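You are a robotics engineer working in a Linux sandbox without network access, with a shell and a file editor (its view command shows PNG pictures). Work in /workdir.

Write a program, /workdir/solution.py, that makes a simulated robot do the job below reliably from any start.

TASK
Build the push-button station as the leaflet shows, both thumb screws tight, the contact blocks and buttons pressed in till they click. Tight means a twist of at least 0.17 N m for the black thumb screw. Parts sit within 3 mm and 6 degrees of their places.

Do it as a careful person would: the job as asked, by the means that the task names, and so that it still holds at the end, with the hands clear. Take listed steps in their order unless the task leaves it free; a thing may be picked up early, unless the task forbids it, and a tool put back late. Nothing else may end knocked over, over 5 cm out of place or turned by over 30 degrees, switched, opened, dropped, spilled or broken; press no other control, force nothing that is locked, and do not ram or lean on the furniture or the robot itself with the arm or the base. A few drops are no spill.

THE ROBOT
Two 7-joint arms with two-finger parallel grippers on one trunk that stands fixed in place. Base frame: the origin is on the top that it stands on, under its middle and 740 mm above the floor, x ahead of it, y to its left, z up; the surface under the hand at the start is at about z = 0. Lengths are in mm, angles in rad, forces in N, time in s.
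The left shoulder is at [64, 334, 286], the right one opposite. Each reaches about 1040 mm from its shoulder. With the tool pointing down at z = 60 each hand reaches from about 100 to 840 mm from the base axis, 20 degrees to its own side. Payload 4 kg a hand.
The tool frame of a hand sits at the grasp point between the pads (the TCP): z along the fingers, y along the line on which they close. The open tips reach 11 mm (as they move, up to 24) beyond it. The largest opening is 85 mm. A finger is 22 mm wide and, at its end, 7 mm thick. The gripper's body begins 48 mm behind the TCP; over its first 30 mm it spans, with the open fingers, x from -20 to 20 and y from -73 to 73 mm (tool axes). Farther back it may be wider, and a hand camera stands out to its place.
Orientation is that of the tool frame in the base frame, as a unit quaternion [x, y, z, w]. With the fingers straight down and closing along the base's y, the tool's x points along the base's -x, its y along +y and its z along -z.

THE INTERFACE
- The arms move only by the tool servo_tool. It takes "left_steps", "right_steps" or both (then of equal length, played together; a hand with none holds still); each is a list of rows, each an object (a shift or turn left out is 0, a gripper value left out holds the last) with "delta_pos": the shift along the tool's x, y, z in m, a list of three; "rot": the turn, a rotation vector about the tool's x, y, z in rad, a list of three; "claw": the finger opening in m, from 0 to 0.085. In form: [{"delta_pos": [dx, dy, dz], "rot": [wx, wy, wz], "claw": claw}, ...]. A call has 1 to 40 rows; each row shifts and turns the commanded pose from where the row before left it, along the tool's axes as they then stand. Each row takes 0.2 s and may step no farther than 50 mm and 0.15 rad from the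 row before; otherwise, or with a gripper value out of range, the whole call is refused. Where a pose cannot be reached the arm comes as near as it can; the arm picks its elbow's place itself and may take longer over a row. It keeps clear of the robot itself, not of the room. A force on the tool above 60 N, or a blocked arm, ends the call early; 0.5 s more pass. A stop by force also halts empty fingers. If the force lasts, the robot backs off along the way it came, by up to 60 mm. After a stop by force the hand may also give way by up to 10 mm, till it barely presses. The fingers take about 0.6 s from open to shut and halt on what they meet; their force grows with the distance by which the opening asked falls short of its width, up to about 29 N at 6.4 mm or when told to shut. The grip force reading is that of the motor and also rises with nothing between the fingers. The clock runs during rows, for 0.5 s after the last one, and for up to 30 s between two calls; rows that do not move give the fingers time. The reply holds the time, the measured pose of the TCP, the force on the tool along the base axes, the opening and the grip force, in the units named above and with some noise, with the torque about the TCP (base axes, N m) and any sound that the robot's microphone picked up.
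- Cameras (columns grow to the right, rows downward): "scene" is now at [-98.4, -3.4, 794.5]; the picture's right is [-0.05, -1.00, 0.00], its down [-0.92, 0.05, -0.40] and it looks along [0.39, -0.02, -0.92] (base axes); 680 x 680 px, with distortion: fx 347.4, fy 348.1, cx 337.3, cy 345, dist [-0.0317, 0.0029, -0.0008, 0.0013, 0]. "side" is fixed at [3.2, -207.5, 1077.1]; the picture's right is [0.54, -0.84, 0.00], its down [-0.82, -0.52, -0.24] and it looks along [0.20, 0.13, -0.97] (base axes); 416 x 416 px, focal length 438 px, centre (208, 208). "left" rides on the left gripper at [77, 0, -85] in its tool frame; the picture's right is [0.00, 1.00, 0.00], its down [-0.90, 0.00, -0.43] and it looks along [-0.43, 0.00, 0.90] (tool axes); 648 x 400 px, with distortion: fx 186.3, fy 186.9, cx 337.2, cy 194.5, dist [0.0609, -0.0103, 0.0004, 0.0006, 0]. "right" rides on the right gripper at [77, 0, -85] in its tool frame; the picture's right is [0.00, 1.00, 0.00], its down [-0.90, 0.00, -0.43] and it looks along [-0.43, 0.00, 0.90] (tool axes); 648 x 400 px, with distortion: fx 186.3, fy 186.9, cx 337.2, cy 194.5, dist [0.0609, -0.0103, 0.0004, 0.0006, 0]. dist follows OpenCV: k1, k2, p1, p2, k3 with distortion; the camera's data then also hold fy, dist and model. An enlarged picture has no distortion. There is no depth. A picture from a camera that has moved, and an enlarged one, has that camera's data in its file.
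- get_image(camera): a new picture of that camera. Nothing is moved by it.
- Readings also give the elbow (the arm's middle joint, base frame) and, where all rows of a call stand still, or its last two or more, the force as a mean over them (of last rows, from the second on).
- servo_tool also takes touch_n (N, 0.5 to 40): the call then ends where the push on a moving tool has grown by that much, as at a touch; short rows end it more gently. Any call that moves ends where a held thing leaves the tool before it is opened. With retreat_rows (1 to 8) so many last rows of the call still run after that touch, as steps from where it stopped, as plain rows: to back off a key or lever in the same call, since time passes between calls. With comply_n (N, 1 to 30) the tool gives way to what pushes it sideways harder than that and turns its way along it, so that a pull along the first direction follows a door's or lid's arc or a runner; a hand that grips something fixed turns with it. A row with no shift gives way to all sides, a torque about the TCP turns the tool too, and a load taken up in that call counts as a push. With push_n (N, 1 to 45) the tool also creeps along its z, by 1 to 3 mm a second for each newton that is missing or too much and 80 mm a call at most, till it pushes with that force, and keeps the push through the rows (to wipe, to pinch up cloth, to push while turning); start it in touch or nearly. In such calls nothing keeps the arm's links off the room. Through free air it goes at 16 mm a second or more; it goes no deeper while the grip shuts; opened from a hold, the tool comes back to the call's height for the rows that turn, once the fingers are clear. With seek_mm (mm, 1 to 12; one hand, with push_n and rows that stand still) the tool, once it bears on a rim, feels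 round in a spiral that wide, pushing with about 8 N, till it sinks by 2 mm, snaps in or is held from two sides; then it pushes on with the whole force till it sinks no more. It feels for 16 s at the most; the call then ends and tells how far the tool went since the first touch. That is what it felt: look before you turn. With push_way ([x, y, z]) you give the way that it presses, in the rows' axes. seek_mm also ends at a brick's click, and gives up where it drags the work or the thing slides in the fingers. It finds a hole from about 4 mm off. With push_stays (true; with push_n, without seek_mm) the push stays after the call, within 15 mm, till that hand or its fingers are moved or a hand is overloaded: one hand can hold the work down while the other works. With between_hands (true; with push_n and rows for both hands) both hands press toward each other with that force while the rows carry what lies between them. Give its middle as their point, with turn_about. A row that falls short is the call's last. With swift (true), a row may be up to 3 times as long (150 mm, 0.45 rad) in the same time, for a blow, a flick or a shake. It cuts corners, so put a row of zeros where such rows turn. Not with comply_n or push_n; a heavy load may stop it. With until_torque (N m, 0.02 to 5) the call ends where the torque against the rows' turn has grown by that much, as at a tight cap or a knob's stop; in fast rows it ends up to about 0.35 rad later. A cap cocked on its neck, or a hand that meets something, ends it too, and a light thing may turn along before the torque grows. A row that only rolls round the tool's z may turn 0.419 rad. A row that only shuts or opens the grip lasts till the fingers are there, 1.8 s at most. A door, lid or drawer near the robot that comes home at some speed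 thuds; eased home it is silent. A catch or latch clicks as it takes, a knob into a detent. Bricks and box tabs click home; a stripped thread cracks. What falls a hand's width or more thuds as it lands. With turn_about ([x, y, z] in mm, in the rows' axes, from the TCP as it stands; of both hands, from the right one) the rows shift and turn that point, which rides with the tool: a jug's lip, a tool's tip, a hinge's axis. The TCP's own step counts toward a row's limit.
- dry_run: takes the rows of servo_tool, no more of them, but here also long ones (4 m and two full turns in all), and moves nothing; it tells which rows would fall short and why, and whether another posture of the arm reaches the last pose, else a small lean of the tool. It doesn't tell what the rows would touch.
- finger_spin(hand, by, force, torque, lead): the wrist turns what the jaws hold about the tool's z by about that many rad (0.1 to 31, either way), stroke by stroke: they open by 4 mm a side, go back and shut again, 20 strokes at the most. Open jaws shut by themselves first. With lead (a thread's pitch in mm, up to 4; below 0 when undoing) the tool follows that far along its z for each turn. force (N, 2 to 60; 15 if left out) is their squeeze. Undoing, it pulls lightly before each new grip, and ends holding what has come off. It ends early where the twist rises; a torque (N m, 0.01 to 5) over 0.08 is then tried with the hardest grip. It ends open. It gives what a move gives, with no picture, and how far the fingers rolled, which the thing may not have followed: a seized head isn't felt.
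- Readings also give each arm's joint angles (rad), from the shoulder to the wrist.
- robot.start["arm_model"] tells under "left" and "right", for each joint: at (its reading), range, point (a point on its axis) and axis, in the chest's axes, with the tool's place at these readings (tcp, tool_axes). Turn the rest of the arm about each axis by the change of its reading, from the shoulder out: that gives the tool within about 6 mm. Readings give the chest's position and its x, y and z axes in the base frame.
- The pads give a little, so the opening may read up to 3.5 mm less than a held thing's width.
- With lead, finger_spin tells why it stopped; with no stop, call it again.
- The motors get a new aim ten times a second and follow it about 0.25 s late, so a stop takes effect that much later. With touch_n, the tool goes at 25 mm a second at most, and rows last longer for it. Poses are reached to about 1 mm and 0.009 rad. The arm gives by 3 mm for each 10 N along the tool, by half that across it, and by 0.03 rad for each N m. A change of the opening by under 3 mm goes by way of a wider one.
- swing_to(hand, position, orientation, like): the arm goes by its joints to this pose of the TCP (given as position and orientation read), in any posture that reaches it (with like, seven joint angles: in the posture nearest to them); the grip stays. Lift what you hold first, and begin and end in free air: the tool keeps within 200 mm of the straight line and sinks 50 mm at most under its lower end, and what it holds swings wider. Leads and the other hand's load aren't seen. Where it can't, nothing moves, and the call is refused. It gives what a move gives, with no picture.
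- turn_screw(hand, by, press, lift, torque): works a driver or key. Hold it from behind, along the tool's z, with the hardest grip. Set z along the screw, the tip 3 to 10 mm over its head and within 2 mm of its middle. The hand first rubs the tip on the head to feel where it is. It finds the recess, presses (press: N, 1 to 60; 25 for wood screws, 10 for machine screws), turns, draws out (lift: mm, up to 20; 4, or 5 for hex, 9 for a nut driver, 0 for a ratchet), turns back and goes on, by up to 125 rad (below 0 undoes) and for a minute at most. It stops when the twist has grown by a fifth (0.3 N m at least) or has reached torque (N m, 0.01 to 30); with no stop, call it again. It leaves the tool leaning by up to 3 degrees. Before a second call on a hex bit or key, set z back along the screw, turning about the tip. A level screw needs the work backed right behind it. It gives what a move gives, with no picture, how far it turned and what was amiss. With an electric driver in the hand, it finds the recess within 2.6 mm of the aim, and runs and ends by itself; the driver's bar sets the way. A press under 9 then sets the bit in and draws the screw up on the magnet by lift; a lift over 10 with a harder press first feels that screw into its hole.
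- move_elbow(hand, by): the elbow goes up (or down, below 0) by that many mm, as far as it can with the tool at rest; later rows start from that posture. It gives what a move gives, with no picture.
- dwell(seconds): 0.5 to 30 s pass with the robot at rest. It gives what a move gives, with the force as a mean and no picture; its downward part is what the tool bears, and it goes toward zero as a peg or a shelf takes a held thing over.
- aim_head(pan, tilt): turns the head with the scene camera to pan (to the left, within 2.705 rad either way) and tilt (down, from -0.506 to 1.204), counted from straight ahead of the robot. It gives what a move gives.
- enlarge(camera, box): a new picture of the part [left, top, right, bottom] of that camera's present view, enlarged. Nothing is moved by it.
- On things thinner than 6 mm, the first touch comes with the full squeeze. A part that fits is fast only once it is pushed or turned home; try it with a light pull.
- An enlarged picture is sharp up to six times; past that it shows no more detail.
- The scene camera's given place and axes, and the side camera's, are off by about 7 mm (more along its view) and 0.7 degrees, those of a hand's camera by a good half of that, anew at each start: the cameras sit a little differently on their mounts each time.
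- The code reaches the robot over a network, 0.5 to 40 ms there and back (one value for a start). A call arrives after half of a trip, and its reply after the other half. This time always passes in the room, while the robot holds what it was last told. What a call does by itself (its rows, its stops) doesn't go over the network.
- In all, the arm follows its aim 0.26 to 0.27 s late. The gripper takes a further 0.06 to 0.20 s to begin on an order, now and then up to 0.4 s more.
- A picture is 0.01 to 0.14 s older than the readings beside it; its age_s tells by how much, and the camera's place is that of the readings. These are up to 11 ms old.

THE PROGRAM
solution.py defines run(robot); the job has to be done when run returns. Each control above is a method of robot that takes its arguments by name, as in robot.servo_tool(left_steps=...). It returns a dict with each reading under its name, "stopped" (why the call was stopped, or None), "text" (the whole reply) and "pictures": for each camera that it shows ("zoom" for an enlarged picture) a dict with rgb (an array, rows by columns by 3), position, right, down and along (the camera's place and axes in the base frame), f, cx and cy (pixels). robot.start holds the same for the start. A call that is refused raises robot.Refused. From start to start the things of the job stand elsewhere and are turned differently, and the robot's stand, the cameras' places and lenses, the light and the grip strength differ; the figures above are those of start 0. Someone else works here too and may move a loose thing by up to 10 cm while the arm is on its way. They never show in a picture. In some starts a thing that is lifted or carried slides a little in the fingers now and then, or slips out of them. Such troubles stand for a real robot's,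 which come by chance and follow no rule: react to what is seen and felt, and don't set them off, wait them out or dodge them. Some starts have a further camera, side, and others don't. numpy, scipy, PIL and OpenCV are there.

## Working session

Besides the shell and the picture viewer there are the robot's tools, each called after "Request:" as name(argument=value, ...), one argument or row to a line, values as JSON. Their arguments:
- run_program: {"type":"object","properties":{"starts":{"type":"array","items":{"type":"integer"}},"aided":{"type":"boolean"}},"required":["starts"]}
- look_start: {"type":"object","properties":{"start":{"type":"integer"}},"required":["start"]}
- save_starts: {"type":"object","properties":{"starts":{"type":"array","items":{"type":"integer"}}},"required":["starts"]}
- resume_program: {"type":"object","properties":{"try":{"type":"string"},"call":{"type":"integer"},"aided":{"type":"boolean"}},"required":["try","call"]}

Start 0 reads:
time: 0.0
left_position: [459.5, -8.9, 360.8]
left_orientation: [0.0, 1.0, 0.0, 0.0]
left_ft_force: [0.0, 0.4, -1.1]
left_torque: [0.02, -0.06, -0.01]
left_width: 85.1
left_grip_force: 0.1
left_joint angles: [0.71, 0.524, 0.019, 0.984, -0.009, 1.634, 2.447]
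left_elbow: [222.4, 198.8, 649.1]
right_position: [345.4, -532.4, 258.9]
right_orientation: [0.0, 1.0, 0.0, 0.0]
right_ft_force: [-0.6, 0.0, -0.4]
right_torque: [-0.01, -0.01, -0.01]
right_width: 85.3
right_grip_force: 0.0
right_joint angles: [-0.269, 0.155, 0.41, 1.864, -0.068, 1.136, -2.438]
right_elbow: [124.2, -354.2, 699.3]
chest position: [0.1, 0.2, 286.0]
chest axes: [[1.0, 0.0004, 0.0], [-0.0004, 1.0, 0.0], [0.0, 0.0, 1.0]]
head pan, tilt: [-0.054, 1.164]
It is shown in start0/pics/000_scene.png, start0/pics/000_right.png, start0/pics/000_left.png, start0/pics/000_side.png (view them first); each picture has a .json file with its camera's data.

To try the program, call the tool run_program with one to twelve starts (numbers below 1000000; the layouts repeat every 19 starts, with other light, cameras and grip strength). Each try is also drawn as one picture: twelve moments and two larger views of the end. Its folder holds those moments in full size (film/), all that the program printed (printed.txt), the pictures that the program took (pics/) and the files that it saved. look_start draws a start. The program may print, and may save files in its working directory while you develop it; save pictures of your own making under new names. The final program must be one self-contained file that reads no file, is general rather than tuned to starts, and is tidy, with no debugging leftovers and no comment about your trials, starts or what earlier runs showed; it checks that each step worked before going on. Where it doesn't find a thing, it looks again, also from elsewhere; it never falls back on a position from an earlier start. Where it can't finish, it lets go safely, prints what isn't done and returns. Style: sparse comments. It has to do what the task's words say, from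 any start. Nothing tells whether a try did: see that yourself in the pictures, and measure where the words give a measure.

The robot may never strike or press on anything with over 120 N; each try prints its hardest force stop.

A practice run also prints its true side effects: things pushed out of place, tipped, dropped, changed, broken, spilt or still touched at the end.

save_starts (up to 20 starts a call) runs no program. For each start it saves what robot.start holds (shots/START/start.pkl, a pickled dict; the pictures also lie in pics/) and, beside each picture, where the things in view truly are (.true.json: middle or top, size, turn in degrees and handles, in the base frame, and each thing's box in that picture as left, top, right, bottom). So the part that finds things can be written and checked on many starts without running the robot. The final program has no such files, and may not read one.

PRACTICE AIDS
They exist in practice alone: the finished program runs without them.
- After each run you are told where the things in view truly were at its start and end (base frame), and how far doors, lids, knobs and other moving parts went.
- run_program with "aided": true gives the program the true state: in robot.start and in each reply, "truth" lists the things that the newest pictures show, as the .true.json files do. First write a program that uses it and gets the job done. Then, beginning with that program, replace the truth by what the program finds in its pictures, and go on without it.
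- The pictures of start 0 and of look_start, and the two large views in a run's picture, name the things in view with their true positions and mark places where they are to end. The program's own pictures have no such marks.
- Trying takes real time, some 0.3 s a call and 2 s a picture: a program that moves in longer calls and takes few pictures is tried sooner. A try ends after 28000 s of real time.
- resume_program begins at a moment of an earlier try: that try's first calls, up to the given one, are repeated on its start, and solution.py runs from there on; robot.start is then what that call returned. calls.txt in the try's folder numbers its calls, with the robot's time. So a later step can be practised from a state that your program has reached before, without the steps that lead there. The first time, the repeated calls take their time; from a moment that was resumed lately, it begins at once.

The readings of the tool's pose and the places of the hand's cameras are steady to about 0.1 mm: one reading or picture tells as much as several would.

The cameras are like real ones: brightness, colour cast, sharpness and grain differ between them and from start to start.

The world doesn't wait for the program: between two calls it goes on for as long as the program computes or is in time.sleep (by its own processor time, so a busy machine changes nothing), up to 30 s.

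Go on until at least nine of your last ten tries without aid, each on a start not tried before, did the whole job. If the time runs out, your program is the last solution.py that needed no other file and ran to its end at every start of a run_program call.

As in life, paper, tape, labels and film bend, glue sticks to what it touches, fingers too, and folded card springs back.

```bash
cd /workdir; ls -laR . | head -50; cat start0/pics/*.json; nproc; free -g; python3 -V
```

```text
.:
total 16
drwxr-xr-x  4 agent agent 4096 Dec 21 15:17 .
drwxr-xr-x 22 root  root  4096 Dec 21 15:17 ..
drwxr-xr-x  2 agent agent 4096 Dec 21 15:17 pics
drwxr-xr-x  3 agent agent 4096 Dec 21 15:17 start0

./pics:
total 8
drwxr-xr-x 2 agent agent 4096 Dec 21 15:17 .
drwxr-xr-x 4 agent agent 4096 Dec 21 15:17 ..

./start0:
total 12
drwxr-xr-x 3 agent agent 4096 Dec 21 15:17 .
drwxr-xr-x 4 agent agent 4096 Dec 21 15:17 ..
drwxr-xr-x 2 agent agent 4096 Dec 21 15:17 pics

./start0/pics:
total 1492
drwxr-xr-x 2 agent agent   4096 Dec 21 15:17 .
drwxr-xr-x 3 agent agent   4096 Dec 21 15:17 ..
-rw-r--r-- 1 agent agent    269 Jan  1  1970 000_left.json
-rw-r--r-- 1 agent agent 345781 Jan  1  1970 000_left.png
-rw-r--r-- 1 agent agent    271 Jan  1  1970 000_right.json
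-rw-r--r-- 1 agent agent 319823 Jan  1  1970 000_right.png
-rw-r--r-- 1 agent agent    274 Jan  1  1970 000_scene.json
-rw-r--r-- 1 agent agent 557265 Jan  1  1970 000_scene.png
-rw-r--r-- 1 agent agent    190 Jan  1  1970 000_side.json
-rw-r--r-- 1 agent agent 266518 Jan  1  1970 000_side.png
{"position": [383.0, -8.1, 444.6], "right": [-0.001, 1.0, -0.001], "down": [0.9019, 0.0013, 0.4318], "along": [0.4318, -0.0005, -0.9019], "f": 186.3, "cx": 337.2, "cy": 194.5, "fy": 186.9, "dist": [0.0609, -0.0103, 0.0004, 0.0006, 0], "model": "radial", "age_s": 0.038}{"position": [268.5, -532.9, 343.8], "right": [-0.001, 1.0, -0.0002], "down": [0.9021, 0.0011, 0.4315], "along": [0.4315, 0.0002, -0.9021], "f": 186.3, "cx": 337.2, "cy": 194.5, "fy": 186.9, "dist": [0.0609, -0.0103, 0.0004, 0.0006, 0], "model": "radial", "age_s": 0.045}{"position": [-98.4, -3.4, 794.5], "right": [-0.0534, -0.9986, 0.0], "down": [-0.9172, 0.0491, -0.3953], "along": [0.3947, -0.0211, -0.9186], "f": 347.4, "cx": 337.3, "cy": 345.0, "fy": 348.1, "dist": [-0.0317, 0.0029, -0.0008, 0.0013, 0], "model": "radial", "age_s": 0.021}{"position": [3.2, -207.5, 1077.1], "right": [0.54, -0.8417, 0.0], "down": [-0.8176, -0.5245, -0.2376], "along": [0.2, 0.1283, -0.9714], "f": 438.3, "cx": 208.0, "cy": 208.0, "age_s": 0.066}2
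               total        used        free      shared  buff/cache   available
Mem:               3           0           3           0           0           3
Swap:              0           0           0
Python 3.13.15
```

View /workdir/start0/pics/000_scene.png

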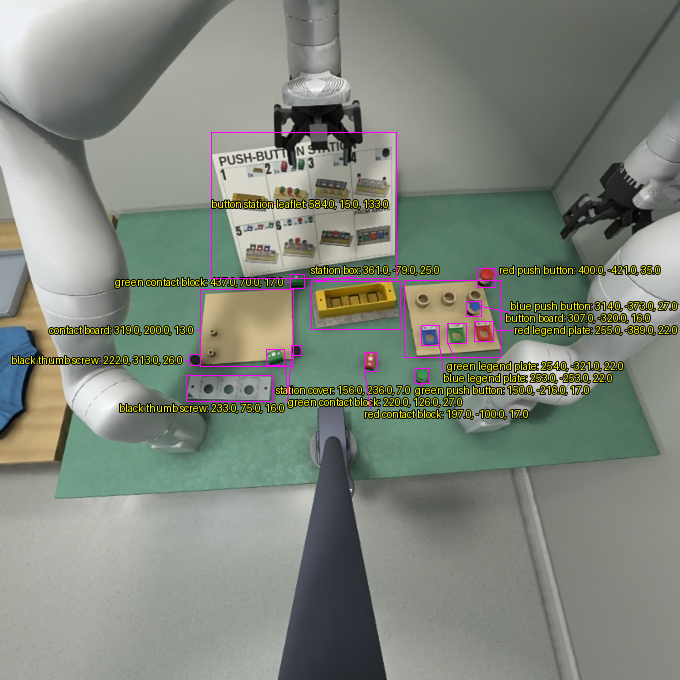

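View /workdir/start0/pics/000_right.png

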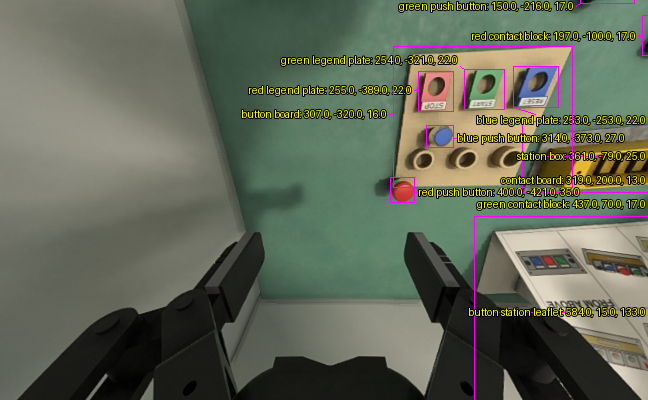

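View /workdir/start0/pics/000_left.png

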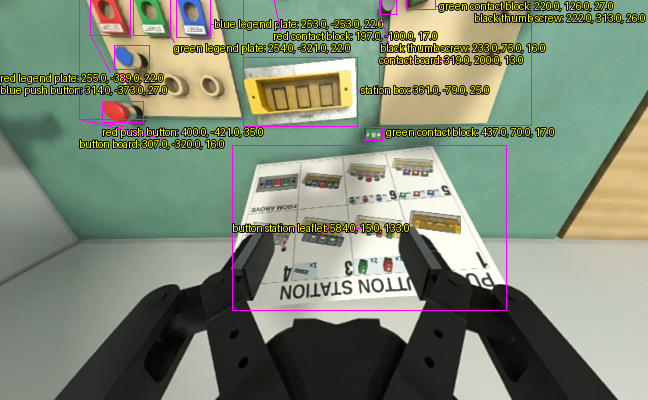

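View /workdir/start0/pics/000_side.png

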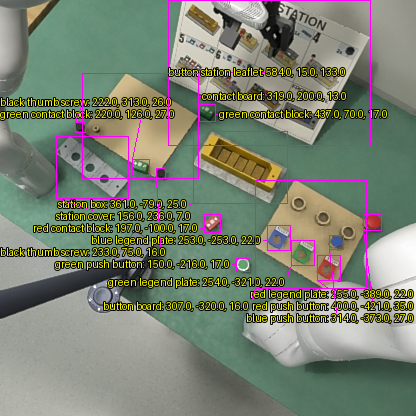

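Request:
save_starts(
  starts=[0,1,2,3,4,5,6,7,8,9,10,11,12,13,14,15,16,17,18],
)

```text
shots/0: start.pkl, pics/000_scene.true.json, pics/000_right.true.json, pics/000_left.true.json, pics/000_side.true.json
shots/1: start.pkl, pics/000_scene.true.json, pics/000_right.true.json, pics/000_left.true.json, pics/000_side.true.json
shots/2: start.pkl, pics/000_scene.true.json, pics/000_right.true.json, pics/000_left.true.json, pics/000_side.true.json
shots/3: start.pkl, pics/000_scene.true.json, pics/000_right.true.json, pics/000_left.true.json, pics/000_side.true.json
shots/4: start.pkl, pics/000_scene.true.json, pics/000_right.true.json, pics/000_left.true.json, pics/000_side.true.json
shots/5: start.pkl, pics/000_scene.true.json, pics/000_right.true.json, pics/000_left.true.json, pics/000_side.true.json
shots/6: start.pkl, pics/000_scene.true.json, pics/000_right.true.json, pics/000_left.true.json, pics/000_side.true.json
shots/7: start.pkl, pics/000_scene.true.json, pics/000_right.true.json, pics/000_left.true.json, pics/000_side.true.json
shots/8: start.pkl, pics/000_scene.true.json, pics/000_right.true.json, pics/000_left.true.json, pics/000_side.true.json
shots/9: start.pkl, pics/000_scene.true.json, pics/000_right.true.json, pics/000_left.true.json, pics/000_side.true.json
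shots/10: start.pkl, pics/000_scene.true.json, pics/000_right.true.json, pics/000_left.true.json, pics/000_side.true.json
shots/11: start.pkl, pics/000_scene.true.json, pics/000_right.true.json, pics/000_left.true.json, pics/000_side.true.json
shots/12: start.pkl, pics/000_scene.true.json, pics/000_right.true.json, pics/000_left.true.json, pics/000_side.true.json
shots/13: start.pkl, pics/000_scene.true.json, pics/000_right.true.json, pics/000_left.true.json, pics/000_side.true.json
shots/14: start.pkl, pics/000_scene.true.json, pics/000_right.true.json, pics/000_left.true.json, pics/000_side.true.json
shots/15: start.pkl, pics/000_scene.true.json, pics/000_right.true.json, pics/000_left.true.json, pics/000_side.true.json
shots/16: start.pkl, pics/000_scene.true.json, pics/000_right.true.json, pics/000_left.true.json, pics/000_side.true.json
shots/17: start.pkl, pics/000_scene.true.json, pics/000_right.true.json, pics/000_left.true.json, pics/000_side.true.json
shots/18: start.pkl, pics/000_scene.true.json, pics/000_right.true.json, pics/000_left.true.json, pics/000_side.true.json
```

```bash
cd /workdir; ls -R shots | head -40; cat shots/0/pics/*scene.true.json; python3 -c "
import pickle
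d=pickle.load(open('shots/0/start.pkl','rb'))
for k,v in d.items():
    if k!='pictures': print(k,':',v)
for k,v in d['pictures'].items():
    print(k,{a:(b if a!='rgb' else b.shape) for a,b in v.items()})
"; pip list 2>/dev/null; which gcc g++ cc
```

```text
shots:
0
1
10
11
12
13
14
15
16
17
18
2
3
4
5
6
7
8
9

shots/0:
pics
start.pkl

shots/0/pics:
000_left.json
000_left.png
000_left.true.json
000_right.json
000_right.png
000_right.true.json
000_scene.json
000_scene.png
000_scene.true.json
000_side.json
000_side.png
000_side.true.json

shots/1:
{"time_s": 0.0, "things": [{"name": "station box", "centre": [361.0, -79.0, 25.0], "size": [220.0, 104.0, 50.0], "yaw": 95.0, "tilt": 0, "foot_top_z": [0.0, 50.0], "box": [311, 281, 400, 329]}, {"name": "station cover", "centre": [156.0, 236.0, 7.0], "size": [196.0, 58.0, 14.0], "yaw": -95.0, "tilt": 0, "foot_top_z": [0.0, 14.0], "box": [186, 375, 272, 401]}, {"name": "green legend plate", "centre": [254.0, -321.0, 22.0], "size": [36.0, 47.0, 10.0], "yaw": -89.0, "tilt": 0, "foot_top_z": [17.0, 27.0], "box": [447, 323, 466, 343]}, {"name": "red legend plate", "centre": [255.0, -389.0, 22.0], "size": [36.0, 47.0, 10.0], "yaw": -89.0, "tilt": 0, "foot_top_z": [17.0, 27.0], "box": [474, 321, 493, 341]}, {"name": "blue legend plate", "centre": [253.0, -253.0, 22.0], "size": [36.0, 47.0, 10.0], "yaw": -89.0, "tilt": 0, "foot_top_z": [17.0, 27.0], "box": [421, 325, 439, 345]}, {"name": "green contact block", "centre": [220.0, 126.0, 27.0], "size": [22.0, 34.0, 34.0], "yaw": -165.0, "tilt": 0, "foot_top_z": [10.0, 44.0], "box": [266, 349, 284, 365]}, {"name": "red contact block", "centre": [197.0, -100.0, 17.0], "size": [22.0, 34.0, 34.0], "yaw": 75.0, "tilt": 0, "foot_top_z": [0.0, 34.0], "box": [364, 352, 376, 371]}, {"name": "green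 contact block", "centre": [437.0, 70.0, 17.0], "size": [22.0, 34.0, 34.0], "yaw": -1.0, "tilt": 0, "foot_top_z": [0.0, 34.0], "box": [290, 274, 304, 288]}, {"name": "black thumb screw", "centre": [222.0, 313.0, 26.0], "size": [23.0, 23.0, 32.0], "yaw": 139.0, "tilt": 0, "foot_top_z": [10.0, 42.0], "box": [189, 354, 200, 365]}, {"name": "black thumb screw", "centre": [233.0, 75.0, 16.0], "size": [23.0, 23.0, 32.0], "yaw": 99.0, "tilt": 0, "foot_top_z": [0.0, 32.0], "box": [291, 345, 301, 355]}, {"name": "green push button", "centre": [150.0, -216.0, 17.0], "size": [30.0, 30.0, 34.0], "yaw": -134.0, "tilt": 0, "foot_top_z": [0.0, 34.0], "box": [415, 368, 429, 383]}, {"name": "red push button", "centre": [400.0, -421.0, 35.0], "size": [35.0, 35.0, 49.0], "yaw": -84.0, "tilt": 0, "foot_top_z": [10.0, 59.0], "box": [477, 268, 495, 287]}, {"name": "blue push button", "centre": [314.0, -373.0, 27.0], "size": [30.0, 30.0, 34.0], "yaw": -135.0, "tilt": 0, "foot_top_z": [10.0, 44.0], "box": [466, 301, 481, 316]}, {"name": "button station leaflet", "centre": [584.0, 15.0, 133.0], "size": [420.0, 193.0, 265.0], "yaw": -84.0, "tilt": 0, "foot_top_z": [0.0, 265.0], "box": [211, 132, 396, 278]}, {"name": "button board", "centre": [307.0, -320.0, 16.0], "size": [210.0, 200.0, 31.0], "yaw": -89.0, "tilt": 0, "foot_top_z": [0.0, 31.0], "box": [404, 280, 501, 357]}, {"name": "contact board", "centre": [319.0, 200.0, 13.0], "size": [230.0, 200.0, 25.0], "yaw": -90.0, "tilt": 0, "foot_top_z": [0.0, 25.0], "box": [200, 289, 293, 366]}]}stopped : None
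text : time: 0.0
left_position: [459.5, -8.9, 360.8]
left_orientation: [0.0, 1.0, 0.0, 0.0]
left_ft_force: [0.0, 0.4, -1.1]
left_torque: [0.02, -0.06, -0.01]
left_width: 85.1
left_grip_force: 0.1
left_joint angles: [0.71, 0.524, 0.019, 0.984, -0.009, 1.634, 2.447]
left_elbow: [222.4, 198.8, 649.1]
right_position: [345.4, -532.4, 258.9]
right_orientation: [0.0, 1.0, 0.0, 0.0]
right_ft_force: [-0.6, 0.0, -0.4]
right_torque: [-0.01, -0.01, -0.01]
right_width: 85.3
right_grip_force: 0.0
right_joint angles: [-0.269, 0.155, 0.41, 1.864, -0.068, 1.136, -2.438]
right_elbow: [124.2, -354.2, 699.3]
chest position: [0.1, 0.2, 286.0]
chest axes: [[1.0, 0.0004, 0.0], [-0.0004, 1.0, 0.0], [0.0, 0.0, 1.0]]
head pan, tilt: [-0.054, 1.164]
time : 0.0
left_position : [459.5, -8.9, 360.8]
left_orientation : [0.0, 1.0, 0.0, 0.0]
left_ft_force : [0.0, 0.4, -1.1]
left_torque : [0.02, -0.06, -0.01]
left_width : 85.1
left_grip_force : 0.1
left_joint angles : [0.71, 0.524, 0.019, 0.984, -0.009, 1.634, 2.447]
left_elbow : [222.4, 198.8, 649.1]
right_position : [345.4, -532.4, 258.9]
right_orientation : [0.0, 1.0, 0.0, 0.0]
right_ft_force : [-0.6, 0.0, -0.4]
right_torque : [-0.01, -0.01, -0.01]
right_width : 85.3
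right_grip_force : 0.0
right_joint angles : [-0.269, 0.155, 0.41, 1.864, -0.068, 1.136, -2.438]
right_elbow : [124.2, -354.2, 699.3]
chest position : [0.1, 0.2, 286.0]
chest axes : [[1.0, 0.0004, 0.0], [-0.0004, 1.0, 0.0], [0.0, 0.0, 1.0]]
head pan, tilt : [-0.054, 1.164]
arm_model : {'left': {'at': [0.71035, 0.52325, 0.0185, 0.98384, -0.00925, 1.63415, 2.44625], 'range': [[-3.05433, 3.05433], [-2.19911, 2.19911], [-3.05433, 3.05433], [0.03491, 2.53073], [-3.05433, 3.05433], [-2.04204, 2.04204], [-3.05433, 3.05433]], 'point': [[60.0, 330.0, -128.3], [63.5, 334.1, 0.0], [147.4, 270.4, 182.3], [223.0, 196.9, 364.5], [378.7, 58.8, 377.7], [459.7, -9.0, 384.5], [459.7, -9.2, 217.0]], 'axis': [[0.0, 0.0, -1.0], [0.6521, 0.7581, 0.0], [0.3788, -0.3258, 0.8662], [0.6398, 0.7685, 0.0092], [0.7665, -0.639, 0.0638], [0.6403, 0.7681, 0.0], [0.0004, -0.0003, -1.0]], 'slides': [False, False, False, False, False, False, False], 'tcp': [459.7, -9.2, 75.0], 'tool_axes': [[-1.0, -0.0005, -0.0004], [-0.0005, 1.0, -0.0003], [0.0004, -0.0003, -1.0]]}, 'right': {'at': [-0.26791, 0.15464, 0.41103, 1.86419, -0.06807, 1.13638, -2.43788], 'range': [[-3.05433, 3.05433], [-2.19911, 2.19911], [-3.05433, 3.05433], [0.03491, 2.53073], [-3.05433, 3.05433], [-2.04204, 2.04204], [-3.05433, 3.05433]], 'point': [[60.0, -330.0, -128.3], [58.6, -335.2, 0.0], [88.1, -349.9, 207.9], [123.4, -353.5, 415.4], [271.6, -470.8, 327.2], [345.0, -532.8, 282.6], [345.1, -532.7, 115.2]], 'axis': [[0.0, 0.0, 1.0], [0.2648, 0.9643, 0.0], [-0.1486, 0.0408, -0.9881], [0.6234, 0.7795, -0.0616], [-0.6919, 0.5866, 0.421], [0.6467, 0.7628, 0.0001], [0.0, -0.0001, 1.0]], 'slides': [False, False, False, False, False, False, False], 'tcp': [345.1, -532.6, -26.9], 'tool_axes': [[-1.0, -0.0004, 0.0], [-0.0004, 1.0, 0.0002], [0.0, 0.0001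, -1.0]]}}
scene {'position': array([-98.4,  -3.4, 794.5]), 'right': array([-0.0534, -0.9986,  0.    ]), 'down': array([-0.9172,  0.0491, -0.3953]), 'along': array([ 0.3947, -0.0211, -0.9186]), 'f': 347.4, 'cx': 337.3, 'cy': 345.0, 'fy': 348.1, 'dist': array([-0.0317,  0.0029, -0.0008,  0.0013,  0.    ]), 'model': 'radial', 'age_s': 0.021, 'rgb': (680, 680, 3)}
right {'position': array([ 268.5, -532.9,  343.8]), 'right': array([-1.e-03,  1.e+00, -2.e-04]), 'down': array([0.9021, 0.0011, 0.4315]), 'along': array([ 4.315e-01,  2.000e-04, -9.021e-01]), 'f': 186.3, 'cx': 337.2, 'cy': 194.5, 'fy': 186.9, 'dist': array([ 0.0609, -0.0103,  0.0004,  0.0006,  0.    ]), 'model': 'radial', 'age_s': 0.045, 'rgb': (400, 648, 3)}
left {'position': array([383. ,  -8.1, 444.6]), 'right': array([-0.001,  1.   , -0.001]), 'down': array([0.9019, 0.0013, 0.4318]), 'along': array([ 4.318e-01, -5.000e-04, -9.019e-01]), 'f': 186.3, 'cx': 337.2, 'cy': 194.5, 'fy': 186.9, 'dist': array([ 0.0609, -0.0103,  0.0004,  0.0006,  0.    ]), 'model': 'radial', 'age_s': 0.038, 'rgb': (400, 648, 3)}
side {'position': array([   3.2, -207.5, 1077.1]), 'right': array([ 0.54  , -0.8417,  0.    ]), 'down': array([-0.8176, -0.5245, -0.2376]), 'along': array([ 0.2   ,  0.1283, -0.9714]), 'f': 438.3, 'cx': 208.0, 'cy': 208.0, 'age_s': 0.066, 'rgb': (416, 416, 3)}which: no gcc in (/usr/local/sbin:/usr/local/bin:/usr/sbin:/usr/bin:/sbin:/bin)
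which: no g++ in (/usr/local/sbin:/usr/local/bin:/usr/sbin:/usr/bin:/sbin:/bin)
which: no cc in (/usr/local/sbin:/usr/local/bin:/usr/sbin:/usr/bin:/sbin:/bin)
```

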